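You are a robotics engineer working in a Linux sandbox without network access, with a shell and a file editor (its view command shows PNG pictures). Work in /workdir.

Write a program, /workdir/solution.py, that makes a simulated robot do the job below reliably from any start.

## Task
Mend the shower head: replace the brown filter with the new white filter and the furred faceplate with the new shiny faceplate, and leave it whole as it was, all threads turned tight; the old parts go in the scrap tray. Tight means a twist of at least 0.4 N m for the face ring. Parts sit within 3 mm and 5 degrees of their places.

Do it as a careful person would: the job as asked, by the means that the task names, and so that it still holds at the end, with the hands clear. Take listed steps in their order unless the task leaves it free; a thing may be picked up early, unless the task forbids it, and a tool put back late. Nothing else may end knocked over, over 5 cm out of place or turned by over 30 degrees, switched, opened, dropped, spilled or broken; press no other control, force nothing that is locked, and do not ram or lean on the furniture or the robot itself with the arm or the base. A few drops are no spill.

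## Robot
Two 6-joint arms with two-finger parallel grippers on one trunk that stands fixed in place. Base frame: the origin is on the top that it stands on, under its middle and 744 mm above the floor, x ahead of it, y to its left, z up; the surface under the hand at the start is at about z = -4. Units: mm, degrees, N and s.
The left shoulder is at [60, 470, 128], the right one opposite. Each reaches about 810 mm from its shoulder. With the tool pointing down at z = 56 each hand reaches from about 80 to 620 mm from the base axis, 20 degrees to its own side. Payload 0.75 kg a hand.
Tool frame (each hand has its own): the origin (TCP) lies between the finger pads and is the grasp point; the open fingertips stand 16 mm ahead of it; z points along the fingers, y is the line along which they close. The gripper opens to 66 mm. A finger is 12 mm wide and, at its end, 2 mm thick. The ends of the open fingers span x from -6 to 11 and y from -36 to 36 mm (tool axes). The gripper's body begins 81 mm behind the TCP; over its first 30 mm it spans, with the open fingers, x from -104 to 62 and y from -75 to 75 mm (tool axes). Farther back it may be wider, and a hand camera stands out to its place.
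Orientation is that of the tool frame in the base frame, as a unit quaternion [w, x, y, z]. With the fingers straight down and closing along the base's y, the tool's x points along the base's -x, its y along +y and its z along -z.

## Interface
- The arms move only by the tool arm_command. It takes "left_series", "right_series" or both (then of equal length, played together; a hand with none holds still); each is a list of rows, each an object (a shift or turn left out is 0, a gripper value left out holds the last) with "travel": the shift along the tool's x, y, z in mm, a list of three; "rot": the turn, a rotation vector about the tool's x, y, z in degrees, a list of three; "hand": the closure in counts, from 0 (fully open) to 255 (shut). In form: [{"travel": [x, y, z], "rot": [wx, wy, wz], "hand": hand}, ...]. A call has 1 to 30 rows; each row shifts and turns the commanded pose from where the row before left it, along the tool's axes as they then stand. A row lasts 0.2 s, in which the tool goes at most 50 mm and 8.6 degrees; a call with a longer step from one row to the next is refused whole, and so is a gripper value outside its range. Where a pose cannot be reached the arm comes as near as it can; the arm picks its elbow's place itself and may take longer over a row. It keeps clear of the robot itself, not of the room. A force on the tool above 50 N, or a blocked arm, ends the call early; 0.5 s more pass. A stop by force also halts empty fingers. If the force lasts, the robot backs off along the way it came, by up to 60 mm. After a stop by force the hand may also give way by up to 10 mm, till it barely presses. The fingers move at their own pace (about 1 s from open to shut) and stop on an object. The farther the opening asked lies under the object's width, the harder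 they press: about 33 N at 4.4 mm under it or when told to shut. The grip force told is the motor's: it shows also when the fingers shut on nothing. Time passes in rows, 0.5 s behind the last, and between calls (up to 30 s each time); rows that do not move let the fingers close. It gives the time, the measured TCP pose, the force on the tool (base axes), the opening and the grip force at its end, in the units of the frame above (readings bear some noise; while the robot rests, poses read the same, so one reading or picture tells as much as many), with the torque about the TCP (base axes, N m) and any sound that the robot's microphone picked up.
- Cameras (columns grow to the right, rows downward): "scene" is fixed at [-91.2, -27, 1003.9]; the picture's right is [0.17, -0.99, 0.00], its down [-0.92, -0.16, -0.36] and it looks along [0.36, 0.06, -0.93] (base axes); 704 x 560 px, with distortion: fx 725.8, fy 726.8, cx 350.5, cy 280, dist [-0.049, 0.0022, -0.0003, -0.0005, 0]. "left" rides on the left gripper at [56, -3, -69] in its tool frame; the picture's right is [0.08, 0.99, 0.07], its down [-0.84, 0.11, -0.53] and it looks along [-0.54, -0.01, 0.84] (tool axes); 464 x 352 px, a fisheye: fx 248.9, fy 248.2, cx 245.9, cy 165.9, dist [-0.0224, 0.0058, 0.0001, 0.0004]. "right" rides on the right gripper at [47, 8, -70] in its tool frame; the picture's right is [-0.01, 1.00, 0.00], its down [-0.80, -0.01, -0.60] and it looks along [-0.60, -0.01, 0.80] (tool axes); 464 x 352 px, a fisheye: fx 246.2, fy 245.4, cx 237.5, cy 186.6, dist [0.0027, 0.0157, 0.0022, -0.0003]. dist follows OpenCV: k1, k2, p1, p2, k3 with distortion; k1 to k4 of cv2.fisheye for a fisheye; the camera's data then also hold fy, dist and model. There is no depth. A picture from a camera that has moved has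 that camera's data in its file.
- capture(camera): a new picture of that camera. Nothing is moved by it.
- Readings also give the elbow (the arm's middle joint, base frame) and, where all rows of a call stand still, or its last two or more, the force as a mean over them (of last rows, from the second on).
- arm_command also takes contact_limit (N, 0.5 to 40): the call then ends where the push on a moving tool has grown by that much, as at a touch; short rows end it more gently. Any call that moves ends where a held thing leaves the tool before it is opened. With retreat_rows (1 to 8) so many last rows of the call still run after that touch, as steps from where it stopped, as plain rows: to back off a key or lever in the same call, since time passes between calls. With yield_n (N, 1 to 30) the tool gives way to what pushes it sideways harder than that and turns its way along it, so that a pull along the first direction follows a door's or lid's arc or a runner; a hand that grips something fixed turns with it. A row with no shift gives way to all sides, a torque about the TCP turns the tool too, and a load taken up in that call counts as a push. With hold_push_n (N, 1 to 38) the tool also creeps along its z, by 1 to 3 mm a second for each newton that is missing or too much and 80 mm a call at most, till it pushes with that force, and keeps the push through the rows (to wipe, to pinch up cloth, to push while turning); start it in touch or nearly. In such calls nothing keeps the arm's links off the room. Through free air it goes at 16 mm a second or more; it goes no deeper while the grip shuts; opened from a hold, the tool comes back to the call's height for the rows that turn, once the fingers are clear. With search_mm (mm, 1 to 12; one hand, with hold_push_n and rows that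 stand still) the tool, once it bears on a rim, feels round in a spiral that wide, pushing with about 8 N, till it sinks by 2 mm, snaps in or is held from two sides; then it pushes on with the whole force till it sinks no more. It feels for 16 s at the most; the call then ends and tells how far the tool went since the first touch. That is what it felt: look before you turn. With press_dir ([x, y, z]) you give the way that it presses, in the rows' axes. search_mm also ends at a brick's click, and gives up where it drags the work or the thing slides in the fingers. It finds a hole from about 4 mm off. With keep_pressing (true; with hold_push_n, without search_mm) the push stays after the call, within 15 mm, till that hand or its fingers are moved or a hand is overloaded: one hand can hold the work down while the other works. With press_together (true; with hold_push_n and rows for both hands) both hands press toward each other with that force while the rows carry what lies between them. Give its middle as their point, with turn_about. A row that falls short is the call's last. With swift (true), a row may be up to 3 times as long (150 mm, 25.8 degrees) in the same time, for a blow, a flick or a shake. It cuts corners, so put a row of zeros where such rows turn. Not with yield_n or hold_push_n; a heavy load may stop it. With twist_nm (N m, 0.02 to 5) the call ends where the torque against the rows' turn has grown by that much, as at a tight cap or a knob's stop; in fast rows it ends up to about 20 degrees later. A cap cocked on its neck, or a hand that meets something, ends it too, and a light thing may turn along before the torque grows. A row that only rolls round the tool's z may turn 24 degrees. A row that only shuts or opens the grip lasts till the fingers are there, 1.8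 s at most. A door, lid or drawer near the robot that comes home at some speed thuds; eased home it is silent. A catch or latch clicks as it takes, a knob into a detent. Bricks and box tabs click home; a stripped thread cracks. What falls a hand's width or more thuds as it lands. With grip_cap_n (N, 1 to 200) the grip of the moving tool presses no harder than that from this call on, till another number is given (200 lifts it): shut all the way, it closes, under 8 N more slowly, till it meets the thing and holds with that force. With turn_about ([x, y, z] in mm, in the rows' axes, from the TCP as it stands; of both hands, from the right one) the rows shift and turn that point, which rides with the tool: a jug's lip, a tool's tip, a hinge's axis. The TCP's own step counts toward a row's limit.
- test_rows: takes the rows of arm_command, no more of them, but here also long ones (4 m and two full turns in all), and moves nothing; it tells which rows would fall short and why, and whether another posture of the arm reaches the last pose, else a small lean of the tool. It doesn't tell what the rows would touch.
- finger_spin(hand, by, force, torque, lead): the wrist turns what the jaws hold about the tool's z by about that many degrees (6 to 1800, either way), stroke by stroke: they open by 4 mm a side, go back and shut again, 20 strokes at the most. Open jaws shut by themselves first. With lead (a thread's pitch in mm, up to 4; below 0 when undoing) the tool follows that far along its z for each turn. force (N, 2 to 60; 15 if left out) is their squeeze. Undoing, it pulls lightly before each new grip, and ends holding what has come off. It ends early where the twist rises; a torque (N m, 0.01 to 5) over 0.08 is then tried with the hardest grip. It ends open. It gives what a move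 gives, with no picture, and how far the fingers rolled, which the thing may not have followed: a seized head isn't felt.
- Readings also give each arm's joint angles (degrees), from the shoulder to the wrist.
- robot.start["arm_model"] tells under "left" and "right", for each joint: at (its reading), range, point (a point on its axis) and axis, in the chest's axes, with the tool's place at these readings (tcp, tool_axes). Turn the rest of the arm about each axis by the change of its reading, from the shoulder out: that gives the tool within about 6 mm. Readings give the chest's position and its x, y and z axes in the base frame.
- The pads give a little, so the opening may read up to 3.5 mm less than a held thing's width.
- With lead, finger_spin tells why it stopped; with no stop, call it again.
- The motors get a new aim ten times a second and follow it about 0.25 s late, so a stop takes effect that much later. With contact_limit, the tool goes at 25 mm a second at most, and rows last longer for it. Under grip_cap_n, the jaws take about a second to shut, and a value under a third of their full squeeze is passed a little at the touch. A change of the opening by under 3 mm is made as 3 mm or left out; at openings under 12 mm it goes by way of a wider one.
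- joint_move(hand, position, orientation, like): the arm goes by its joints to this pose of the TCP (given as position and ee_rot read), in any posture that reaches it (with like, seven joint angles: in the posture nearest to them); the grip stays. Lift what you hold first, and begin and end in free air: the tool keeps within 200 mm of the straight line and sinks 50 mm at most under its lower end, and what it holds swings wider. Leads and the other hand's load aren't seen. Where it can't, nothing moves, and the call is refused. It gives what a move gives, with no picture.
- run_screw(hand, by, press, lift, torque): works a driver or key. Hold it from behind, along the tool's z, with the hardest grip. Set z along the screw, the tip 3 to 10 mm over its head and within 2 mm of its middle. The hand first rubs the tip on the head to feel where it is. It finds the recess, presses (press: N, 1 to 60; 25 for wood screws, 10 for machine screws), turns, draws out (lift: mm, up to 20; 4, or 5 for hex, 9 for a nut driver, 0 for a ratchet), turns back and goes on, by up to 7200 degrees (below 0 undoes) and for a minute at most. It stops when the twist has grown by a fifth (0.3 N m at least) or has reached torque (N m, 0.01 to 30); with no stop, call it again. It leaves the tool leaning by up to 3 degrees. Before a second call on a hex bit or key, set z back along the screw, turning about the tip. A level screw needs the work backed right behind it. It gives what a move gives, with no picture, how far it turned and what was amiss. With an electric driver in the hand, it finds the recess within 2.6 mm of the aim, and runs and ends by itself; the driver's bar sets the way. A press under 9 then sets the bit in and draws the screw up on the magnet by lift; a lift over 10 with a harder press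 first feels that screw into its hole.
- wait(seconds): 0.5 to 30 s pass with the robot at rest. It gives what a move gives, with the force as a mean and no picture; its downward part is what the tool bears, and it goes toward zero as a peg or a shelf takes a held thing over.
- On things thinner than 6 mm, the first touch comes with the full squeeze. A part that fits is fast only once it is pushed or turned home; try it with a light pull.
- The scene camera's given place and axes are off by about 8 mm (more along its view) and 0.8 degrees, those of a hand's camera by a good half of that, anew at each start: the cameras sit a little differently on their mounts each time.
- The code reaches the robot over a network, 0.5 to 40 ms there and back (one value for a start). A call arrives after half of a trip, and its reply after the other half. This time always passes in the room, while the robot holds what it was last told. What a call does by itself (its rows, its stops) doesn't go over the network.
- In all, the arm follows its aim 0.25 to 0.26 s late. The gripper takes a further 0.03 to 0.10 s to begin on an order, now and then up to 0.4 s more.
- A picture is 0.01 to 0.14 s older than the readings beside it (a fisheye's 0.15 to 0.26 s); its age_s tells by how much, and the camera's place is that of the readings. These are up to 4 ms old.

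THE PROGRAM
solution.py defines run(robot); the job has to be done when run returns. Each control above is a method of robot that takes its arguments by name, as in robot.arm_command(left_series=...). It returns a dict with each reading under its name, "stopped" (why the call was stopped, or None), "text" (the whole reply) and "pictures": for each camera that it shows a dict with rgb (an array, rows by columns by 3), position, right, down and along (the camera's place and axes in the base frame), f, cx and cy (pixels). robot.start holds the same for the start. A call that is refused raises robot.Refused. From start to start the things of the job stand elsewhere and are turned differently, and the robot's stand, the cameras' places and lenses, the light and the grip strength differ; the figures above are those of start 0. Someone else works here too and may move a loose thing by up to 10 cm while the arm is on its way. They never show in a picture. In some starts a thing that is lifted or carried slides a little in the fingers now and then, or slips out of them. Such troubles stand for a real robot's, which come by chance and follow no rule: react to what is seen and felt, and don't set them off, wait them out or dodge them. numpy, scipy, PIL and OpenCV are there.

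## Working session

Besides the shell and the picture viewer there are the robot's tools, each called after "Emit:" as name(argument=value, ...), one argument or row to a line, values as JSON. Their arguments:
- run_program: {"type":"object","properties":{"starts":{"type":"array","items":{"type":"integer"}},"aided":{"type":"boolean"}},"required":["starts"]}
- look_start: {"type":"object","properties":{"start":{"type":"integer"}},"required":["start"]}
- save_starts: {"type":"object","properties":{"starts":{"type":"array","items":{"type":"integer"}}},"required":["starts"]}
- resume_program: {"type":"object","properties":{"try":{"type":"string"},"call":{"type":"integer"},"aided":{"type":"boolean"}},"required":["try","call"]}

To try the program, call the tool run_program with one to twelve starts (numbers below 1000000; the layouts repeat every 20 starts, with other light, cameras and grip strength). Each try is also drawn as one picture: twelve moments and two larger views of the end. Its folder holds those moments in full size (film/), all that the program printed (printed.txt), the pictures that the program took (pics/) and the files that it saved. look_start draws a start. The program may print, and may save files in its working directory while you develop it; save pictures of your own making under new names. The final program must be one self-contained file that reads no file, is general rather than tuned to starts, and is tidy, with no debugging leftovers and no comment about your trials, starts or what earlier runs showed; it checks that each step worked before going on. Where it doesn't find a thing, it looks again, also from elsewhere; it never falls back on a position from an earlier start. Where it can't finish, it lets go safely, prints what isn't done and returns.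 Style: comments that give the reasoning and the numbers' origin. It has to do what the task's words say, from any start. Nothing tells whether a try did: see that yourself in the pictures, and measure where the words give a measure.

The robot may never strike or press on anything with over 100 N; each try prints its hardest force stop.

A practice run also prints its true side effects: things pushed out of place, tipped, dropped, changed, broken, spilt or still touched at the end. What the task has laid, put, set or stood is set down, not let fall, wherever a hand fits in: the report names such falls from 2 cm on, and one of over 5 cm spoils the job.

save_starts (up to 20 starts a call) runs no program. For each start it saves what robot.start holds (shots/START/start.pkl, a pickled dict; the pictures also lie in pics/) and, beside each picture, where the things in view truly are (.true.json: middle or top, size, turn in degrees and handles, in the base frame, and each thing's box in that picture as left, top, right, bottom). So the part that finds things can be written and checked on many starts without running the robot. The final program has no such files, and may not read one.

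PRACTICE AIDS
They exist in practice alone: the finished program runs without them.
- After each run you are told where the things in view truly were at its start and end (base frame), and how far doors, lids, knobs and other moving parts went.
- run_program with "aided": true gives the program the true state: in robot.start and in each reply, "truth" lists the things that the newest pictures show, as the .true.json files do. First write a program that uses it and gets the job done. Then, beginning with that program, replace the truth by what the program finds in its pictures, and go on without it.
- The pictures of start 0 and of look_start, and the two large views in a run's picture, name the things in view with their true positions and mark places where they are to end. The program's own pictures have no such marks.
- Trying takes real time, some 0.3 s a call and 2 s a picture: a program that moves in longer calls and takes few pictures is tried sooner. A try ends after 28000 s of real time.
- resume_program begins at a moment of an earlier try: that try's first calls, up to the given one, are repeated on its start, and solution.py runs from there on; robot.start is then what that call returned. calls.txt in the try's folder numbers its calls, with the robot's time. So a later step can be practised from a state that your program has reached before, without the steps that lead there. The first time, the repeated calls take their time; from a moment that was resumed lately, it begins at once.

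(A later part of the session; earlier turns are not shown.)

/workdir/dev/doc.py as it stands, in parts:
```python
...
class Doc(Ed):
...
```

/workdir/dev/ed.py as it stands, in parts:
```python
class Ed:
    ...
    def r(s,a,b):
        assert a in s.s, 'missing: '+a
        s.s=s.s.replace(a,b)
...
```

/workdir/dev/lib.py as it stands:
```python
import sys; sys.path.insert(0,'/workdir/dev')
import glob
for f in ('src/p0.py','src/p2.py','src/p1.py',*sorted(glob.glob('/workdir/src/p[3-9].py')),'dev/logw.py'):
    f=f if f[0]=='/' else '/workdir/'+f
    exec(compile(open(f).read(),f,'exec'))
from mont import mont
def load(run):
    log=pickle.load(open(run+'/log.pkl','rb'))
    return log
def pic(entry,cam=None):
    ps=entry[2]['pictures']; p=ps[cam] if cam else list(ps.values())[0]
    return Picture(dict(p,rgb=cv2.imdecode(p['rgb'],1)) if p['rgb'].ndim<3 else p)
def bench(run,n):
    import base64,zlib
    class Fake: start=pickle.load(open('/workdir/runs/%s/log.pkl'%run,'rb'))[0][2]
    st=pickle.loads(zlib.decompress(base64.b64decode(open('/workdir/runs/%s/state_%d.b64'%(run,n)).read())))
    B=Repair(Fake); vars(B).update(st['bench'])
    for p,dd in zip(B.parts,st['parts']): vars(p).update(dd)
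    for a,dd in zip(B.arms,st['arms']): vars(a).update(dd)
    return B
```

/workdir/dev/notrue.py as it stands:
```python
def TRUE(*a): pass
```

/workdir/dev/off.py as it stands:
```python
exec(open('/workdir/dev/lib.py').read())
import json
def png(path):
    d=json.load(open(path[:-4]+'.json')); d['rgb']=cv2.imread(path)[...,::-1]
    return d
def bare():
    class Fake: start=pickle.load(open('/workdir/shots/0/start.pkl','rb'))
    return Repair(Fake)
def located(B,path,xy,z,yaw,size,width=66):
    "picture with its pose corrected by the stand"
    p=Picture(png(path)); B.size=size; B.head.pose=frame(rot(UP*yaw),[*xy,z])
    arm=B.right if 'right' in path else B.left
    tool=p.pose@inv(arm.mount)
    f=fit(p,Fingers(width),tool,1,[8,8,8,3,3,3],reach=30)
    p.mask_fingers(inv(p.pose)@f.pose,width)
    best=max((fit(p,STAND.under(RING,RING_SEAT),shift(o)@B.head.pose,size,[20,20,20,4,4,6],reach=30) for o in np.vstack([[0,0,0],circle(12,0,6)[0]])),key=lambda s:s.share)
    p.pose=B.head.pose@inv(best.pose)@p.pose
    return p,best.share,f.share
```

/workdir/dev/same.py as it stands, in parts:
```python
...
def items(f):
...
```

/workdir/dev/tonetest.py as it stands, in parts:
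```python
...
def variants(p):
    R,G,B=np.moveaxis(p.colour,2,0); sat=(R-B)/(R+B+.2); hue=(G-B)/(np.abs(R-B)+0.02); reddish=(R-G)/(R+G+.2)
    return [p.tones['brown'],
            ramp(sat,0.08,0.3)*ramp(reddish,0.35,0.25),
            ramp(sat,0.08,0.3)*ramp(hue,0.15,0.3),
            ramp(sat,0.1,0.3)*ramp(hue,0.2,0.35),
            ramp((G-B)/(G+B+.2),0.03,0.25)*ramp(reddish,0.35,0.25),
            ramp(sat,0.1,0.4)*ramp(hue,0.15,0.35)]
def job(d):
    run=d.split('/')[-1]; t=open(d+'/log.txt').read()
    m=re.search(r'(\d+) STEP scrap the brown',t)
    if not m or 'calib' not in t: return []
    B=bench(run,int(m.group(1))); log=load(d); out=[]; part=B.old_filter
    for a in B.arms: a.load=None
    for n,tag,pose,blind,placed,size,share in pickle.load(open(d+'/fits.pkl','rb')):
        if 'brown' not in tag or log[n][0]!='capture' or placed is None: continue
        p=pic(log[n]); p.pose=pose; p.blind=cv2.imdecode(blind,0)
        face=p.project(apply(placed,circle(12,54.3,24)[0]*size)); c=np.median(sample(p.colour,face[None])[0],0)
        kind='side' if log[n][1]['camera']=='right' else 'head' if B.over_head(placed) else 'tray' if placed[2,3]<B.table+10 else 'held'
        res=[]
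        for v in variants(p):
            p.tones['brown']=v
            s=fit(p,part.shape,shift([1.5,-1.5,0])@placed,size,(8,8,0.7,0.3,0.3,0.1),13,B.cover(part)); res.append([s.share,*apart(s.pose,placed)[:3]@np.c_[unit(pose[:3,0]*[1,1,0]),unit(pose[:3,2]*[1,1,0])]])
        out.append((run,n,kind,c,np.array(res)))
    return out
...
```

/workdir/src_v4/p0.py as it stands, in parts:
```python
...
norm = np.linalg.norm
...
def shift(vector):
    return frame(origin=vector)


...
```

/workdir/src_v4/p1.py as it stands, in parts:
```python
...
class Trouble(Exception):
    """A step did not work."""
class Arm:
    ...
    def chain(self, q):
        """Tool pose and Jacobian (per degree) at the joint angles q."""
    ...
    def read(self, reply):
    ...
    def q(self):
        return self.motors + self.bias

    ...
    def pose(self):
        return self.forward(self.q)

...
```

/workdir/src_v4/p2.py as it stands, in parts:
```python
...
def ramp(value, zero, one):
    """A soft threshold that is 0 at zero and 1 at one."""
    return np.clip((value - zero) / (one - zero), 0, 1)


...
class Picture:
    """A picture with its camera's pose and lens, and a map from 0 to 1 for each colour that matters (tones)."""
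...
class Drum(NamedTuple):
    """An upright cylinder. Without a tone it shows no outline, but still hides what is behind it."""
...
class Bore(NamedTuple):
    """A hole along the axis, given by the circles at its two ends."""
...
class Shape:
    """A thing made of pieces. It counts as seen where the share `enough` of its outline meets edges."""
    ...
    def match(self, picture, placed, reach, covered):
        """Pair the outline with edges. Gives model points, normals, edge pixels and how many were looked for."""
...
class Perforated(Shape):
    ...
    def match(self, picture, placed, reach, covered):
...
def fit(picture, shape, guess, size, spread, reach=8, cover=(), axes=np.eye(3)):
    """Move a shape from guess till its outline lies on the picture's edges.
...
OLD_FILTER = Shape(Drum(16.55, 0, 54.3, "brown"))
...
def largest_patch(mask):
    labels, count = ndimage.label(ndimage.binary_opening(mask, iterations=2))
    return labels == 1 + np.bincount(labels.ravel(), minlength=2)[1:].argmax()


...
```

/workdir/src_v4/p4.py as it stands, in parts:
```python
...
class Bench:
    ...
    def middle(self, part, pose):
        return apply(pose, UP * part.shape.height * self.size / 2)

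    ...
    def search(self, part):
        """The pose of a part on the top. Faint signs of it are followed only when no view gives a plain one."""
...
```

View /workdir/v/m.png

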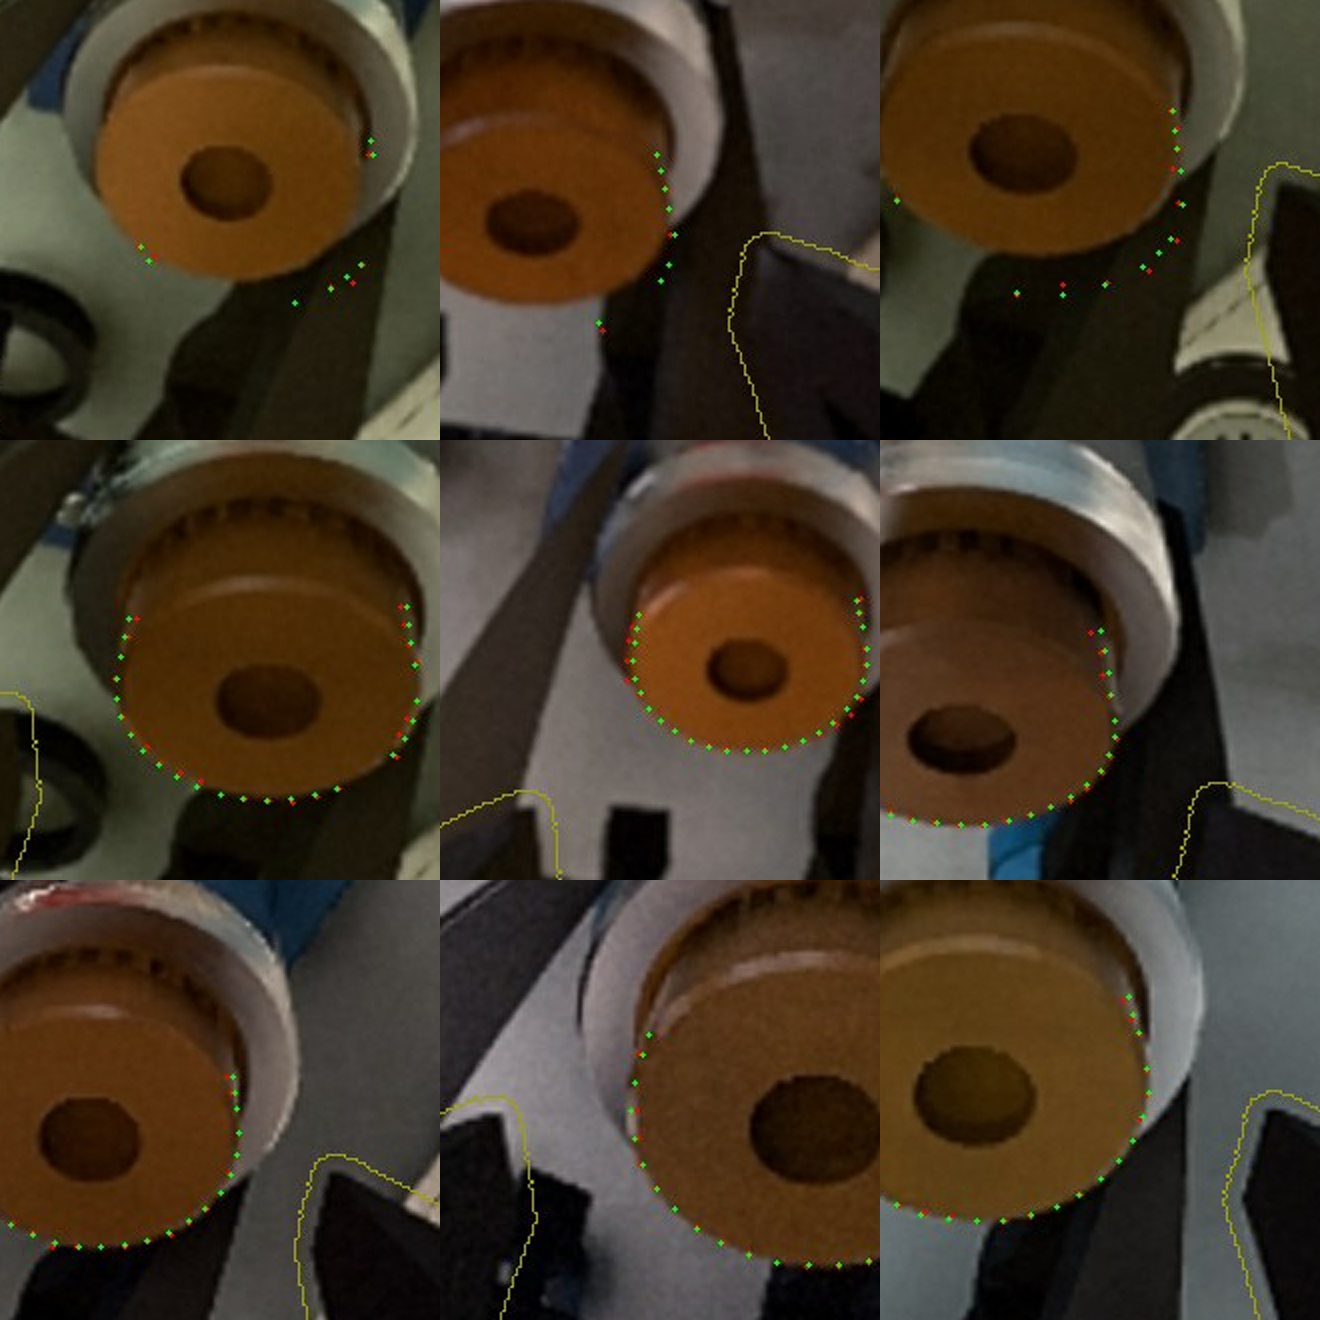

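```bash
cd /workdir && cat > /tmp/t.py <<'EOF'
exec(open('/workdir/dev/off.py').read())
H=[]
for f in sorted(glob.glob('/workdir/runs/0[56]*/pics/07[2-4]_left.png'))+sorted(glob.glob('/workdir/runs/0[56]*/pics/008_scene.png')):
    p=Picture(png(f)); m=largest_patch(p.tones['red']>0.5)
    m=ndimage.binary_erosion(ndimage.binary_fill_holes(m),iterations=2)
    if m.sum()<1500: continue
    R,G,B=p.colour[m].T; hue=(G-B)/(np.abs(R-B)+.02)
    H.append(np.r_[np.percentile(hue,[50,95]),np.percentile((R-G)/(R+G+.2),[5,50])])
H=np.array(H); print(len(H)); print(np.percentile(H,[0,5,50,95,100],axis=0))
EOF
python3 /tmp/t.py; python3 - <<'EOF'
import glob,re,collections,numpy as np
S=collections.defaultdict(list)
for f in sorted(glob.glob('/workdir/runs/0[456]*/log.txt')):
    if f.split('/')[3][:3] in ('040','041','051','052','053'): continue
    step=''; prev=''
    for l in open(f):
        m=re.match(r'\d+ STEP (.*)',l)
        if m: step=m.group(1); prev=''
        m=re.match(r'\d+ (closed|undo|screw|trial|down|hooked|tight|slid|plan|hold) ',l)
        if m: prev=m.group(1)
        m=re.match(r'(\d+) see (\w+ \w+) ([\d.]+) (\d+)',l)
        if m and step: S[step,prev,m.group(2)].append((float(m.group(3)),int(m.group(4)),f.split('/')[3],m.group(1)))
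for k,v in sorted(S.items()):
    v.sort(); a=np.array([x[0] for x in v]); print(k,len(v),np.percentile(a,[0,5,25,50]).round(2),min(x[1] for x in v), v[:2])
EOF
```

```text
105
[[-0.01  0.02  0.29  0.33]
 [ 0.05  0.08  0.37  0.41]
 [ 0.12  0.15  0.46  0.5 ]
 [ 0.21  0.24  0.53  0.58]
 [ 0.24  0.25  0.56  0.6 ]]
('fit the shiny faceplate', '', 'shiny faceplate') 16 [1. 1. 1. 1.] 74 [(1.0, 74, '042_start101', '278'), (1.0, 74, '042_start102', '268')]
('fit the shiny faceplate', 'closed', 'shiny faceplate') 78 [1. 1. 1. 1.] 74 [(1.0, 74, '042_start101', '301'), (1.0, 74, '042_start101', '303')]
('fit the shiny faceplate', 'plan', 'shiny faceplate') 80 [1. 1. 1. 1.] 74 [(1.0, 74, '042_start101', '282'), (1.0, 74, '042_start101', '284')]
('fit the shiny faceplate', 'slid', 'shiny faceplate') 16 [1. 1. 1. 1.] 74 [(1.0, 74, '042_start101', '314'), (1.0, 74, '042_start102', '314')]
('fit the white filter', '', 'white filter') 15 [0.74 0.75 0.8  0.84] 43 [(0.74, 43, '042_start119', '217'), (0.75, 43, '042_start113', '230')]
('fit the white filter', 'closed', 'white filter') 80 [0.78 0.8  0.83 0.86] 22 [(0.78, 32, '042_start112', '234'), (0.78, 32, '042_start112', '236')]
('fit the white filter', 'plan', 'white filter') 82 [0.64 0.71 0.74 0.78] 29 [(0.64, 37, '042_start104', '228'), (0.68, 39, '042_start102', '214')]
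('fit the white filter', 'slid', 'white filter') 32 [0.78 0.8  0.9  0.95] 32 [(0.78, 32, '043_start114', '259'), (0.8, 33, '042_start104', '277')]
('scrap the brown filter', '', 'brown filter') 20 [0.52 0.52 0.62 0.68] 13 [(0.52, 13, '042_start118', '169'), (0.52, 13, '065_start112', '178')]
('scrap the brown filter', 'closed', 'brown filter') 52 [0.71 0.83 0.9  0.92] 30 [(0.71, 30, '054_start8', '17'), (0.79, 41, '042_start102', '184')]
('scrap the brown filter', 'down', 'brown filter') 26 [0.71 0.74 0.85 0.89] 44 [(0.71, 44, '054_start8', '28'), (0.72, 47, '065_start112', '223')]
('scrap the brown filter', 'hold', 'brown filter') 75 [0.57 0.62 0.7  0.76] 16 [(0.57, 16, '042_start114', '155'), (0.57, 16, '042_start117', '158')]
('scrap the brown filter', 'plan', 'brown filter') 6 [0.8  0.8  0.82 0.84] 48 [(0.8, 48, '054_start8', '7'), (0.82, 53, '047_start12', '234')]
('scrap the furred faceplate', '', 'furred faceplate') 4 [0.86 0.87 0.9  0.92] 44 [(0.86, 44, '042_start115', '174'), (0.92, 47, '042_start115', '253')]
('scrap the furred faceplate', 'closed', 'furred faceplate') 50 [0.78 0.9  0.97 0.98] 29 [(0.78, 29, '042_start105', '163'), (0.88, 36, '065_start205', '170')]
('scrap the furred faceplate', 'down', 'furred faceplate') 25 [0.92 0.92 0.96 0.98] 48 [(0.92, 48, '064_start202', '149'), (0.92, 49, '043_start116', '175')]
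('scrap the furred faceplate', 'plan', 'furred faceplate') 88 [0.85 0.87 0.91 0.94] 31 [(0.85, 45, '042_start115', '179'), (0.85, 45, '064_start217', '138')]
('screw the face ring tight', '', 'face ring') 8 [0.69 0.7  0.75 0.78] 35 [(0.69, 85, '042_start104', '339'), (0.72, 38, '060_start205', '23')]
('screw the face ring tight', 'closed', 'face ring') 115 [0.54 0.63 0.67 0.71] 27 [(0.54, 27, '065_start205', '451'), (0.57, 68, '047_start12', '378')]
('screw the face ring tight', 'down', 'face ring') 1 [0.73 0.73 0.73 0.73] 94 [(0.73, 94, '059_start0', '28')]
('screw the face ring tight', 'hooked', 'face ring') 27 [0.69 0.76 0.84 0.88] 43 [(0.69, 43, '065_start103', '365'), (0.75, 46, '047_start3', '343')]
('screw the face ring tight', 'plan', 'face ring') 87 [0.55 0.61 0.68 0.71] 28 [(0.55, 28, '060_start205', '4'), (0.58, 69, '065_start103', '331')]
('screw the face ring tight', 'screw', 'face ring') 80 [0.74 0.78 0.86 0.88] 29 [(0.74, 31, '042_start116', '415'), (0.74, 32, '047_start3', '378')]
('screw the face ring tight', 'tight', 'face ring') 16 [0.7  0.74 0.82 0.86] 39 [(0.7, 39, '043_start115', '438'), (0.75, 40, '042_start104', '448')]
('screw the face ring tight', 'trial', 'face ring') 2 [0.79 0.79 0.8  0.8 ] 93 [(0.79, 93, '059_start0', '21'), (0.82, 98, '059_start0', '19')]
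('take the face ring off', '', 'face ring') 78 [0.58 0.67 0.76 0.83] 26 [(0.58, 26, '058_start205', '64'), (0.65, 35, '064_start202', '74')]
('take the face ring off', 'down', 'face ring') 26 [0.61 0.62 0.68 0.73] 79 [(0.61, 79, '064_start202', '123'), (0.62, 81, '065_start108', '143')]
('take the face ring off', 'trial', 'face ring') 76 [0.71 0.72 0.77 0.82] 35 [(0.71, 84, '042_start115', '117'), (0.72, 86, '042_start102', '102')]
('take the face ring off', 'undo', 'face ring') 52 [0.77 0.8  0.86 0.88] 28 [(0.77, 33, '064_start202', '91'), (0.78, 32, '065_start205', '104')]
```

```bash
cd /workdir && python3 - <<'EOF'
s=open('dev/tonetest.py').read()
a=s.index('    return [p.tones'); b=s.index('def job')
s=s[:a]+'''    new=ramp(sat,0.1,0.35)*ramp(hue,0.24,0.36)
    return [(p.tones['brown'],OLD_FILTER),(new,OLD_FILTER)]+[(new,Shape(Drum(R_,0,54.3,'brown'),Bore(0,53.3,r,54.3,'any'))) for R_,r in ((16.55,5.2),(16.55,5.5),(16.55,5.8),(16.55,6.1),(16.8,5.8))]
'''+s[b:]
s=s.replace("for v in variants(p):","for v,shape in variants(p):").replace("s=fit(p,part.shape,","s=fit(p,shape,")
open('dev/tonetest.py','w').write(s)
EOF
time OMP_NUM_THREADS=1 OPENBLAS_NUM_THREADS=1 timeout 560 python3 dev/tonetest.py
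```

```text
side 36 hue [0.36 0.4  0.47 0.58 0.58] sat [0.1  0.34 0.5  0.68] reddish [0.05 0.15 0.19 0.23 0.25]
   0 [0.   0.3  0.43 0.56 0.62] [-0.16  0.28] [0.46 0.55]
   1 [0.   0.27 0.45 0.61 0.78] [-0.25 -0.47] [0.5  1.03]
   2 [0.   0.28 0.42 0.56 0.71] [-0.27 -0.39] [0.52 1.12]
   3 [0.   0.26 0.45 0.55 0.71] [-0.27 -0.27] [0.52 1.45]
   4 [0.   0.33 0.49 0.55 0.71] [-0.26 -0.45] [0.51 1.06]
   5 [0.   0.33 0.5  0.54 0.71] [-0.29 -0.17] [0.53 1.6 ]
   6 [0.   0.27 0.47 0.57 0.65] [-0.23  0.38] [0.47 0.97]
head 105 hue [0.37 0.4  0.5  0.55 0.58] sat [0.28 0.38 0.51 0.66] reddish [0.15 0.16 0.19 0.23 0.24]
   0 [0.57 0.57 0.61 0.72 0.79] [-0.19 -0.22] [0.83 1.53]
   1 [0.54 0.57 0.64 0.72 0.79] [-0.15 -0.23] [0.82 1.51]
   2 [0.14 0.22 0.52 0.6  0.64] [-0.01  0.  ] [0.67 1.18]
   3 [0.19 0.21 0.55 0.68 0.72] [-0.06  0.14] [0.67 1.27]
   4 [0.21 0.23 0.67 0.76 0.8 ] [-0.12  0.3 ] [0.68 1.33]
   5 [0.16 0.21 0.66 0.73 0.79] [-0.09  0.41] [0.68 1.29]
   6 [0.21 0.22 0.65 0.75 0.81] [-0.14  0.35] [0.68 1.31]
held 70 hue [0.4  0.42 0.49 0.56 0.58] sat [0.37 0.39 0.51 0.71] reddish [0.16 0.17 0.2  0.24 0.25]
   0 [0.79 0.83 0.85 0.9  0.93] [0.   0.01] [0.01 0.03]
   1 [0.87 0.88 0.89 0.93 0.94] [ 0.03 -0.38] [0.06 0.21]
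   2 [0.72 0.73 0.74 0.77 0.79] [ 0.03 -0.37] [0.06 0.21]
   3 [0.72 0.73 0.74 0.77 0.78] [ 0.03 -0.37] [0.06 0.21]
   4 [0.72 0.74 0.74 0.76 0.78] [ 0.03 -0.37] [0.06 0.22]
   5 [0.7  0.71 0.73 0.76 0.78] [ 0.03 -0.36] [0.06 0.22]
   6 [0.72 0.74 0.75 0.78 0.8 ] [0.03 0.19] [0.04 0.23]
tray 42 hue [0.39 0.42 0.48 0.55 0.58] sat [0.4  0.4  0.48 0.67] reddish [0.14 0.16 0.21 0.23 0.24]
   0 [0.8  0.81 0.83 0.88 0.92] [-0.01  0.06] [0.03 0.15]
   1 [0.89 0.9  0.92 0.95 0.97] [ 0.04 -0.3 ] [0.07 0.19]
   2 [0.76 0.77 0.77 0.81 0.85] [ 0.05 -0.34] [0.07 0.2 ]
   3 [0.84 0.85 0.85 0.89 0.91] [ 0.04 -0.31] [0.07 0.2 ]
   4 [0.88 0.9  0.91 0.94 0.95] [ 0.04 -0.26] [0.07 0.2 ]
   5 [0.88 0.89 0.9  0.91 0.94] [ 0.03 -0.23] [0.06 0.19]
   6 [0.9  0.9  0.9  0.94 0.96] [0.05 0.16] [0.06 0.21]
real	0m31.546s
user	0m56.677s
sys	0m0.966s
```

```bash
cd /workdir && python3 - <<'EOF'
import sys; sys.path.insert(0,'dev')
from doc import Doc
with Doc('src/p2.py') as e:
    e.r('''        # Each ramp runs from the colour''','''        # From 0 for red to 1 for yellow. A sheen makes a colour paler, but leaves this as it is.
        hue = (green - blue) / (np.abs(red - blue) + 0.02)
        # Each ramp runs from the colour''')
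    e.r('''ramp((green - blue) / (green + blue + 0.2), 0.11, 0.25) * ramp(reddish, 0.35, 0.25),''','''ramp(bluish, -0.1, -0.35) * ramp(hue, 0.24, 0.36),''')
    e.r('''Shape(Drum(16.55, 0, 54.3, "brown"))''','''Shape(Drum(16.7, 0, 54.3, "brown"), enough=0.45)''')
with Doc('src/p3.py') as e:
    e.r('''        self.in_hand = None  # its pose in the frame of the tool that holds it
''','''        self.in_hand = None  # its pose in the frame of the tool that holds it
        self.missed_at = np.full(3, np.inf)  # where a hand that reached for it last failed to see it
''')
with Doc('src/p5.py') as e:
    e.r('''                if seen is None:
                    part.pose = None
                    raise Trouble(f"the {part.name} is not where it was")
                moved = shift((self.middle(part, seen) - self.middle(part, part.pose)) * [1, 1, 0])
                tool, part.pose = moved @ tool, moved @ part.pose
''','''                if seen is not None:
                    moved = shift((self.middle(part, seen) - self.middle(part, part.pose)) * [1, 1, 0])
                    tool, part.pose = moved @ tool, moved @ part.pose
                # If it was missed here before and other views then found it here again, this view is to blame.
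                elif norm(part.pose[:3, 3] - part.missed_at) > 5:
                    part.missed_at, part.pose = part.pose[:3, 3], None
                    raise Trouble(f"the {part.name} is not where it was")
''')
EOF
./mk.sh dev/notrue.py dev/e5.py
```

```text
undefined STATE restore
undefined START Fake
```

Emit:
run_program(
  starts=[318,317,301,304],
  aided=true,
)

```text
start 318: the program ran to its end; ended at 1007 s after 481 calls; force stops 0; side effects: none; picture: runs/068_start318/film.png
truly, at the start (base frame, mm): white filter middle [193.0, -168.0, 20.0], turned -144.0 degrees; shiny faceplate middle [59.0, -245.0, 4.0], turned 86.0 degrees; face ring middle [208.0, -48.0, 81.0], turned -94.0 degrees; furred faceplate middle [208.0, -48.0, 92.0], turned -94.0 degrees; scrap top [205.0, 128.0, -2.0], turned -142.0 degrees; shower head body middle [208.0, -48.0, 42.0], turned -94.0 degrees; leaflet middle [490.0, 44.0, 133.0], turned -92.0 degrees; scrap tray middle [205.0, 128.0, 9.0], turned -142.0 degrees
truly, at the end (base frame, mm): white filter middle [208.0, -48.0, 70.0], turned -146.0 degrees; shiny faceplate middle [208.0, -49.0, 92.0], turned 57.0 degrees; face ring middle [208.0, -48.0, 81.0], turned 158.0 degrees; brown filter middle [175.0, 101.0, 24.0], turned -149.0 degrees; furred faceplate middle [238.0, 151.0, 8.0], turned -137.0 degrees; scrap top [205.0, 127.0, -2.0], turned -142.0 degrees; scrap tray middle [205.0, 127.0, 9.0], turned -142.0 degrees; shower head body middle [208.0, -48.0, 42.0], turned -97.0 degrees; leaflet middle [490.0, 44.0, 133.0], turned -92.0 degrees
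The white filter sits 0.8 mm from its place.
Could not fit the shiny faceplate: the shiny faceplate is not where it was
The face ring took a twist of 0.72 N m.
The shower head is mended.

start 317: the program ran to its end; ended at 922 s after 458 calls; force stops 0; side effects: none; picture: runs/068_start317/film.png
truly, at the start (base frame, mm): white filter middle [219.0, -38.0, 21.0], turned -130.0 degrees; shiny faceplate middle [221.0, -259.0, 5.0], turned 69.0 degrees; face ring middle [298.0, 6.0, 83.0], turned -79.0 degrees; furred faceplate middle [298.0, 6.0, 93.0], turned -79.0 degrees; scrap top [147.0, 144.0, 0.0], turned -92.0 degrees; shower head body middle [298.0, 6.0, 44.0], turned -79.0 degrees; scrap tray middle [147.0, 144.0, 9.0], turned -92.0 degrees; leaflet middle [513.0, 190.0, 139.0], turned -82.0 degrees
truly, at the end (base frame, mm): shiny faceplate middle [297.0, 6.0, 93.0], turned 88.0 degrees; face ring middle [298.0, 6.0, 83.0], turned 151.0 degrees; brown filter middle [145.0, 108.0, 25.0], turned -84.0 degrees; furred faceplate middle [148.0, 179.0, 9.0], turned -86.0 degrees; scrap top [147.0, 144.0, 0.0], turned -92.0 degrees; leaflet middle [513.0, 190.0, 139.0], turned -82.0 degrees; scrap tray middle [147.0, 144.0, 9.0], turned -92.0 degrees; shower head body middle [298.0, 6.0, 44.0], turned -82.0 degrees
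The white filter sits 1.3 mm from its place.
The face ring took a twist of 0.78 N m.
The shower head is mended.

start 301: the program ran to its end; ended at 929 s after 425 calls; force stops 0; side effects: none; picture: runs/068_start301/film.png
truly, at the start (base frame, mm): white filter middle [258.0, -183.0, 16.0], turned -73.0 degrees; shiny faceplate middle [276.0, -79.0, 0.0], turned 134.0 degrees; face ring middle [183.0, -72.0, 76.0], turned -86.0 degrees; furred faceplate middle [183.0, -72.0, 86.0], turned -86.0 degrees; scrap top [216.0, 146.0, -5.0], turned -90.0 degrees; leaflet middle [435.0, -48.0, 123.0], turned -90.0 degrees; shower head body middle [183.0, -72.0, 38.0], turned -86.0 degrees; scrap tray middle [216.0, 146.0, 6.0], turned -90.0 degrees
truly, at the end (base frame, mm): white filter middle [183.0, -72.0, 65.0], turned -60.0 degrees; shiny faceplate middle [183.0, -72.0, 86.0], turned 54.0 degrees; face ring middle [183.0, -72.0, 76.0], turned -124.0 degrees; brown filter middle [216.0, 109.0, 20.0], turned -61.0 degrees; furred faceplate middle [215.0, 180.0, 4.0], turned -77.0 degrees; scrap top [216.0, 146.0, -5.0], turned -90.0 degrees; scrap tray middle [216.0, 146.0, 6.0], turned -90.0 degrees; shower head body middle [183.0, -72.0, 38.0], turned -89.0 degrees; leaflet middle [435.0, -48.0, 123.0], turned -90.0 degrees
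The white filter sits 0.9 mm from its place.
The face ring took a twist of 0.74 N m.
The shower head is mended.

start 304: the program ran to its end; ended at 948 s after 451 calls; force stops 0; side effects: none; picture: runs/068_start304/film.png
truly, at the start (base frame, mm): white filter middle [326.0, -212.0, 17.0], turned -136.0 degrees; shiny faceplate middle [241.0, 31.0, 1.0], turned 150.0 degrees; face ring middle [348.0, 50.0, 80.0], turned -87.0 degrees; furred faceplate middle [348.0, 50.0, 91.0], turned -87.0 degrees; scrap top [228.0, 256.0, -4.0], turned -70.0 degrees; shower head body middle [348.0, 50.0, 40.0], turned -87.0 degrees; scrap tray middle [228.0, 256.0, 6.0], turned -70.0 degrees; leaflet middle [583.0, 70.0, 134.0], turned -88.0 degrees
truly, at the end (base frame, mm): shiny faceplate middle [348.0, 50.0, 91.0], turned 119.0 degrees; face ring middle [348.0, 50.0, 80.0], turned 142.0 degrees; brown filter middle [243.0, 220.0, 22.0], turned -51.0 degrees; furred faceplate middle [219.0, 289.0, 5.0], turned -98.0 degrees; scrap top [229.0, 256.0, -4.0], turned -70.0 degrees; scrap tray middle [229.0, 256.0, 6.0], turned -70.0 degrees; shower head body middle [348.0, 50.0, 40.0], turned -90.0 degrees
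The white filter sits 0.8 mm from its place.
The face ring took a twist of 0.83 N m.
The shower head is mended.
```

```bash
cd /workdir && for d in runs/068_start*; do echo $d; sed -n '/STEP scrap the brown/,/STEP fit the white/p' $d/log.txt | grep -v "tray cells" | cut -c1-120; done; grep -H " way \|TROUBLE\|unseen\| settle\| ! " runs/068_*/log.txt | grep -v "torque grew" | cut -c1-200; awk '$1>=205 && $1<=232' runs/067_start317/calls.txt | tr '\n' ';'
```

```text
runs/068_start301
167 STEP scrap the brown filter
167 SITS brown filter [0. 0. 0.] 0.00 40
167 pull plan 13.28
172 see brown filter 0.65 15 [ 4.42 -0.48 1.05 -0.02 -0. 0. ]
178 hold -1.44 [ 1.36 0.11 -0.06] [ 8.04 -9.39 10.35]
181 see brown filter 0.93 25 [-1.11 1.79 0.22 0. -0.01 -0. ]
183 see brown filter 0.93 25 [ 0.19 -0.13 0.39 0. -0.02 -0. ]
185 see brown filter 0.93 26 [ 0.01 0.02 -0.01 -0. -0.02 -0. ]
190 closed brown filter -1.48
191 pull 8 [-0.43 1.47 -2.19] -5.06 [ 3.7 -1.66 -1.26]
192 pull 16 [-0.33 1.49 3.39] -5.59 [ 3.68 -1.66 -1.26]
193 pull 24 [-0.36 1.38 7.89] -6.24 [ 3.68 -1.66 -1.26]
194 pull 32 [-0.22 1.59 13.36] -6.89 [ 3.68 -1.66 -1.26]
195 pull 40 [-0.33 1.47 18.77] -7.04 [ 3.68 -1.66 -1.26]
196 pull 48 [-0.33 1.26 24.35] -7.43 [ 3.68 -1.66 -1.26]
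197 pull 56 [-0.41 1.59 32.89] -6.83 [ 3.68 -1.66 -1.26]
203 see brown filter 1.00 51 [ 2.65 -4.47 -0.44 -4.93 -2.99 0.3 ]
206 see brown filter 0.98 50 [ 0.06 -0.27 0.14 -0.83 -0.27 -0.01]
210 down brown filter 4 [ 1.37 -2.34 0.79] [-0.69 0.7 9.15]
214 see brown filter 0.98 64 [ 0.81 -2.61 -0.01 -0.14 0.05 -0. ]
218 STEP fit the white filter
runs/068_start304
167 STEP scrap the brown filter
167 SITS brown filter [0. 0. 0.] 0.00 40
167 pull plan 9.00
172 see brown filter 1.00 21 [ 1.2 0.12 -0.28 -0.03 0.02 0. ]
179 hold -1.01 [0.72 0.71 0.98] [ 7.74 -9.27 10.87]
182 see brown filter 0.86 25 [-1.14 1.06 0.22 0. 0.01 -0. ]
184 see brown filter 0.90 26 [ 0.15 0.3 0.34 0. -0. -0. ]
186 see brown filter 0.83 24 [ 0.05 -0.41 0.25 0. -0.04 -0. ]
190 closed brown filter -1.58
191 pull 8 [-0.63 0.6 1.12] -5.33 [ 0.56 0.57 -0.9 ]
192 pull 16 [-0.48 0.94 6.52] -5.44 [ 0.56 0.57 -0.9 ]
193 pull 24 [-0.33 0.98 13.13] -5.78 [ 0.56 0.57 -0.9 ]
194 pull 32 [-0.18 1.03 19.11] -5.92 [ 0.56 0.57 -0.9 ]
195 pull 40 [-0.21 0.79 25.01] -6.52 [ 0.56 0.57 -0.9 ]
196 pull 48 [-0.15 0.74 31.72] -6.40 [ 0.56 0.57 -0.9 ]
197 pull 56 [-0.48 1.29 38.92] -5.24 [ 0.56 0.57 -0.9 ]
203 see brown filter 0.94 49 [ 2.15 -2.32 -1.04 -1.84 -1.66 0.04]
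206 see brown filter 0.96 49 [ 0.06 -0.04 -0.1 -0.23 -0.24 0.01]
210 down brown filter 4 [ 1.01 -2.21 -1.08] [-0.12 -2.09 10.38]
214 see brown filter 0.98 64 [ 1.26 -1.82 -0.39 -0.11 -0.07 0. ]
218 STEP fit the white filter
runs/068_start317
163 STEP scrap the brown filter
163 SITS brown filter [0. 0. 0.] 0.00 40
163 pull plan 20.62
169 see brown filter 0.82 18 [-2.88 0.55 0.36 -0.02 -0.03 0. ]
174 hold -1.66 [0.36 3.97 1.06] [ 9.53 1.55 11.27]
177 see brown filter 0.82 23 [-5.71 -2.93 0.15 0. -0.03 -0. ]
179 see brown filter 0.86 24 [ 0.24 0.18 0.14 0.01 -0.03 -0. ]
181 see brown filter 0.79 22 [-0.04 0.37 0.23 0.01 -0.04 0. ]
184 closed brown filter -1.27
185 pull 8 [-0.71 1.11 -0.6 ] -2.81 [-6.99 -0.28 -0.58]
186 pull 16 [-1.67 3.37 2.33] -9.92 [-7.38 0.63 -0.68]
187 pull 24 [-2. 3.4 9. ] -9.24 [-7.48 0.62 -0.68]
188 pull 32 [-2.14 3.73 13.66] -10.07 [-7.47 0.62 -0.78]
189 pull 40 [-2.39 3.76 20.13] -9.96 [-7.47 0.62 -0.78]
190 pull 48 [-2.43 4.08 26.1 ] -10.07 [-7.47 0.62 -0.78]
191 pull 56 [-1.67 1.17 37.53] -5.04 [-7.47 0.42 -0.88]
197 see brown filter 0.96 49 [ 3.12 -5.74 -0.57 -5.76 -3.02 0.27]
200 see brown filter 1.00 51 [ 0.13 -0.04 0.27 -0.37 -0.24 0.02]
204 down brown filter 4 [ 0.1 -0.34 0.52] [0.45 0.98 8.67]
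208 see brown filter 0.92 60 [-0.72 -0.54 -0.39 -0.08 -0.11 0. ]
213 STEP fit the white filter
runs/068_start318
169 STEP scrap the brown filter
169 SITS brown filter [0. 0. 0.] 0.00 40
169 pull plan 27.33
174 see brown filter 0.91 20 [ 1.11 -1.02 -0.47 -0.04 0.03 0. ]
180 hold -1.75 [-0.25 0.49 0.08] [ 3.84 -8.37 8.43]
183 see brown filter 0.71 22 [-0.27 1.11 0.45 -0. 0. -0. ]
185 see brown filter 0.77 24 [ 0.03 -0.01 0.35 -0.01 -0. -0. ]
187 see brown filter 0.71 22 [-0.21 0.49 0.2 -0. -0.01 -0. ]
194 closed brown filter -1.67
195 pull 8 [ 0.32 0.91 11.15] -5.55 [ 0.41 -0.66 0.22]
196 pull 16 [ 0.4 0.95 20.37] -5.63 [ 0.41 -0.66 0.22]
197 pull 24 [ 0.27 0.81 34.67] -5.29 [ 0.41 -0.66 0.22]
203 see brown filter 0.96 46 [-0.06 -2.16 -1.61 -1.02 0.35 0.11]
206 see brown filter 0.94 45 [ 0.12 0.02 -0.61 0.35 0.41 0.06]
210 down brown filter 4 [-0.61 -0.61 -1.51] [-0.42 0.06 7.52]
214 see brown filter 1.00 65 [-1.1 -1.09 -0.64 -0.21 -0.07 0. ]
218 STEP fit the white filter
runs/068_start304/log.txt:266 settle 17 [-0.1 0.11 0.28 0.16 -0.39 0.05]
runs/068_start317/log.txt:380 settle 10 [ 0.26 -0.02 -0.02 -0.69 -0.52 0.19]
runs/068_start318/log.txt:297 unseen shiny faceplate 0.00
runs/068_start318/log.txt:297 TROUBLE the shiny faceplate is not where it was
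205 418.1 s capture;206 421.1 s arm_command;207 421.2 s capture;208 421.3 s capture;209 423.1 s arm_command;210 424.7 s arm_command;211 426.0 s arm_command;212 427.5 s arm_command;213 429.3 s arm_command;214 431.0 s arm_command;215 433.3 s arm_command;216 433.4 s capture;217 436.2 s arm_command;218 437.9 s arm_command;219 441.4 s arm_command;220 445.1 s arm_command;221 446.6 s wait;222 447.3 s joint_move;223 448.9 s wait;224 449.6 s joint_move;225 451.2 s arm_command;226 452.9 s arm_command;227 454.9 s arm_command;228 459.2 s arm_command;229 464.5 s arm_command;230 469.9 s arm_command;231 475.0 s arm_command;232 478.6 s arm_command;
```

```bash
cd /workdir && python3 - <<'EOF'
import pickle,glob,re,numpy as np
log=pickle.load(open('runs/068_start317/log.pkl','rb'))
for n in list(range(164,175))+list(range(208,214)):
    name,kw,r=log[n]
    if name!='capture': print(n,len(kw.get('right_series',[])),r['clock'],r['right_position'],r['right_joint angles'])
print(log[0][2]['arm_model']['right']['range'])
for d in sorted(glob.glob('runs/0[46]*/log.txt')):
    m=re.search(r'(\d+) hold',open(d).read())
    if m and d[5:8] in('042','065','068'):
        log=pickle.load(open(d.replace('.txt','.pkl'),'rb')); n=int(m.group(1))
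        print(d[5:18],log[n][2]['right_joint angles'],[ (i,l[2]['text'][-150:]) for i,l in enumerate(log) if 'out of reach' in l[2].get('text','')])
EOF
```

```text
164 0 346.5 [291.8, -393.2, 245.7] [18.0, -22.4, 0.0, 109.2, 0.5, 92.1, 2.1]
165 0 350.3 [291.8, -393.2, 245.7] [18.0, -22.4, 0.0, 109.2, 0.5, 92.1, 2.1]
166 17 354.2 [514.0, -204.5, 258.2] [32.8, -0.3, 0.0, 107.5, -43.8, 9.7, 32.7]
167 17 358.2 [295.0, 1.5, 188.7] [44.9, 18.1, 0.0, 105.8, -82.0, -58.3, 58.8]
168 11 360.9 [297.2, 0.9, 115.5] [44.5, 27.2, 0.0, 108.3, -75.3, -61.1, 45.5]
170 11 363.8 [295.2, 1.8, 68.9] [44.9, 33.7, 0.0, 108.9, -71.1, -62.7, 37.7]
171 9 367.5 [294.9, 1.4, 68.3] [45.0, 33.7, 0.0, 109.2, -70.6, -62.7, 37.4]
172 7 369.4 [294.8, 1.3, 68.3] [45.0, 33.7, 0.0, 109.2, -70.6, -62.8, 37.4]
173 13 372.6 [293.8, 1.4, 68.4] [44.9, 33.7, 0.0, 108.6, -72.1, -62.8, 37.0]
174 6 374.3 [291.6, 1.4, 67.9] [44.9, 33.5, 0.0, 108.3, -73.6, -62.5, 36.7]
209 11 427.0 [291.2, 2.1, 67.7] [45.0, 33.6, 0.0, 108.0, -74.2, -62.4, 36.6]
210 5 428.8 [290.8, 2.2, 67.7] [45.0, 33.6, 0.0, 108.0, -74.2, -62.4, 36.6]
211 15 432.3 [289.3, 0.5, 179.4] [45.0, 18.9, 0.0, 105.6, -83.9, -59.3, 55.8]
212 17 436.3 [513.2, -267.4, 253.4] [29.4, -3.8, 0.0, 107.8, -36.5, 22.9, 25.1]
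213 17 440.2 [292.4, -394.8, 242.7] [17.3, -22.3, 0.0, 109.6, 0.8, 91.8, 2.0]
[[-175.0, 175.0], [-104.0, 70.0], [0.0, 0.0], [2.0, 178.0], [-175.0, 175.0], [-105.0, 126.0], [-175.0, 175.0]]
042_start101/ [71.3, 12.4, 0.0, 147.8, -0.1, -47.5, 0.2] []
042_start102/ [68.7, 17.4, 0.0, 134.2, -0.8, -41.1, -1.8] []
042_start104/ [61.9, 33.6, 0.0, 110.4, -3.3, -44.9, 2.6] []
042_start105/ [62.7, 18.8, 0.0, 138.4, -24.3, -56.1, 8.2] []
042_start112/ [65.3, 16.4, 0.0, 127.1, -1.8, -25.2, -0.2] []
042_start113/ [82.6, 18.1, 0.0, 131.4, 22.7, -42.6, -16.5] []
042_start114/ [78.0, 21.4, 0.0, 118.7, -150.1, 23.9, 152.3] []
042_start116/ [60.1, 23.7, 0.0, 129.0, -2.7, -45.9, -2.0] []
042_start117/ [46.1, 30.2, 0.0, 107.1, 98.6, 53.2, -134.3] []
042_start118/ [83.6, 11.5, 0.0, 135.0, -126.7, 38.3, 150.8] []
042_start119/ [39.9, 45.0, 0.0, 83.6, 80.9, 76.4, -128.3] []
065_start103/ [64.1, 31.5, 0.0, 110.9, -5.1, -40.3, -1.0] []
065_start108/ [54.7, 23.8, 0.0, 129.0, -41.3, -55.9, 17.1] []
065_start112/ [70.8, 17.0, 0.0, 125.9, 29.1, -26.0, -21.0] []
065_start117/ [44.7, 33.6, 0.0, 108.2, -73.9, -62.3, 37.3] []
065_start202/ [69.0, 18.0, 0.0, 133.9, 1.2, -41.9, -1.1] []
065_start205/ [62.7, 19.9, 0.0, 137.9, -24.3, -57.1, 7.8] []
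068_start301/ [70.3, 12.3, 0.0, 147.8, -2.1, -47.1, 1.2] []
068_start304/ [62.0, 33.5, 0.0, 110.3, -2.6, -43.5, 3.0] []
068_start317/ [44.9, 33.5, 0.0, 108.3, -73.6, -62.5, 36.7] []
068_start318/ [96.3, 29.5, 0.0, 118.7, -95.4, 74.0, 149.4] []
```

```bash
cd /workdir && cat > solution.py <<'EOF'
def run(robot):
    print(robot.start["text"][:1800])
    raise SystemExit("probe only")
EOF
```

```text
(no output)
```

Emit:
resume_program(
  try="067_start317",
  call=220,
)

```text
start 317: the program crashed; ended at 445 s after 0 calls; force stops 0; side effects: none; picture: runs/069_start317/film.png
truly, at the start (base frame, mm): white filter middle [219.0, -38.0, 21.0], turned -130.0 degrees; shiny faceplate middle [221.0, -259.0, 5.0], turned 69.0 degrees; face ring middle [298.0, 6.0, 83.0], turned -79.0 degrees; furred faceplate middle [298.0, 6.0, 93.0], turned -79.0 degrees; scrap top [147.0, 144.0, 0.0], turned -92.0 degrees; shower head body middle [298.0, 6.0, 44.0], turned -79.0 degrees; scrap tray middle [147.0, 144.0, 9.0], turned -92.0 degrees; leaflet middle [513.0, 190.0, 139.0], turned -82.0 degrees
truly, at the end (base frame, mm): white filter middle [219.0, -38.0, 21.0], turned -130.0 degrees; shiny faceplate middle [221.0, -259.0, 5.0], turned 69.0 degrees; face ring middle [315.0, 144.0, 3.0], turned 9.0 degrees; brown filter middle [147.0, 108.0, 25.0], turned -86.0 degrees; furred faceplate middle [149.0, 179.0, 9.0], turned -86.0 degrees; scrap top [147.0, 144.0, 0.0], turned -92.0 degrees; scrap tray middle [147.0, 144.0, 9.0], turned -92.0 degrees; shower head body middle [298.0, 6.0, 44.0], turned -79.0 degrees; leaflet middle [513.0, 190.0, 139.0], turned -82.0 degrees
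clock: 445.1
left_position: [148.9, 115.4, 90.5]
left_ee_rot: [-0.002, 0.588, 0.808, -0.036]
left_wrist_force: [-0.6, 0.9, -4.2]
left_torque: [-0.04, -0.06, 0.05]
left_grip_width: 49.6
left_finger_force: 0.0
left_joint angles: [74.0, 5.4, 0.0, 110.6, 3.9, 61.6, 0.1]
left_elbow: [84.1, 386.0, 420.9]
right_position: [507.7, -160.2, 261.4]
right_ee_rot: [0.572, -0.352, 0.735, 0.093]
right_wrist_force: [6.1, 5.8, -0.9]
right_torque: [0.08, 0.03, 0.08]
right_grip_width: 65.9
right_finger_force: 0.1
right_joint angles: [34.6, 2.4, 0.0, 106.7, -58.8, -0.2, 42.4]
right_elbow: [118.9, -429.0, 424.9]
right hand out of reach, approached as far as the arm can: row 14 (row 14: the arm can't take that pose from this posture; short by 10.0 mm and 2.0 degrees)
right joints allow a turn about the tool's z of: [360.0, -330.0]
chest position: [0.1, -0.1, 128.2]
chest axes: [[1.0, 0.0, 0.0], [0.0, 1.0, 0.0], [0.0, 0.0, 1.0]]
probe only
```

```bash
cd /workdir && python3 - <<'EOF'
import sys; sys.path.insert(0,'dev')
from doc import Doc
with Doc('src/p1.py') as e:
    e.r('''            q[1] += sag / jacobian[2, 1]
''','''            q[1] += sag / jacobian[2, 1]
            # With the wrist straight, two of its joints line up and the robot loses its way. So no row ends there.
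            bend = q[4] - self.bias[4]
            q[4] += np.copysign(max(2.5 - abs(bend), 0), bend)
''')
EOF
cat > /tmp/t.py <<'EOF'
exec(open('/workdir/dev/off.py').read())
B=bench('068_start317',163)
for a in B.arms: print([round(np.linalg.det(a.chain(np.array([34,2,106,-58,x,42.]))[1]),2) for x in (-2,-1,0,1,2)])
EOF
python3 /tmp/t.py; ./mk.sh dev/notrue.py dev/e5.py
```

```text
[np.float64(-5.99), np.float64(-2.97), np.float64(0.04), np.float64(3.06), np.float64(6.07)]
[np.float64(6.04), np.float64(3.03), np.float64(0.01), np.float64(-3.0), np.float64(-6.02)]
undefined STATE restore
undefined START Fake
```

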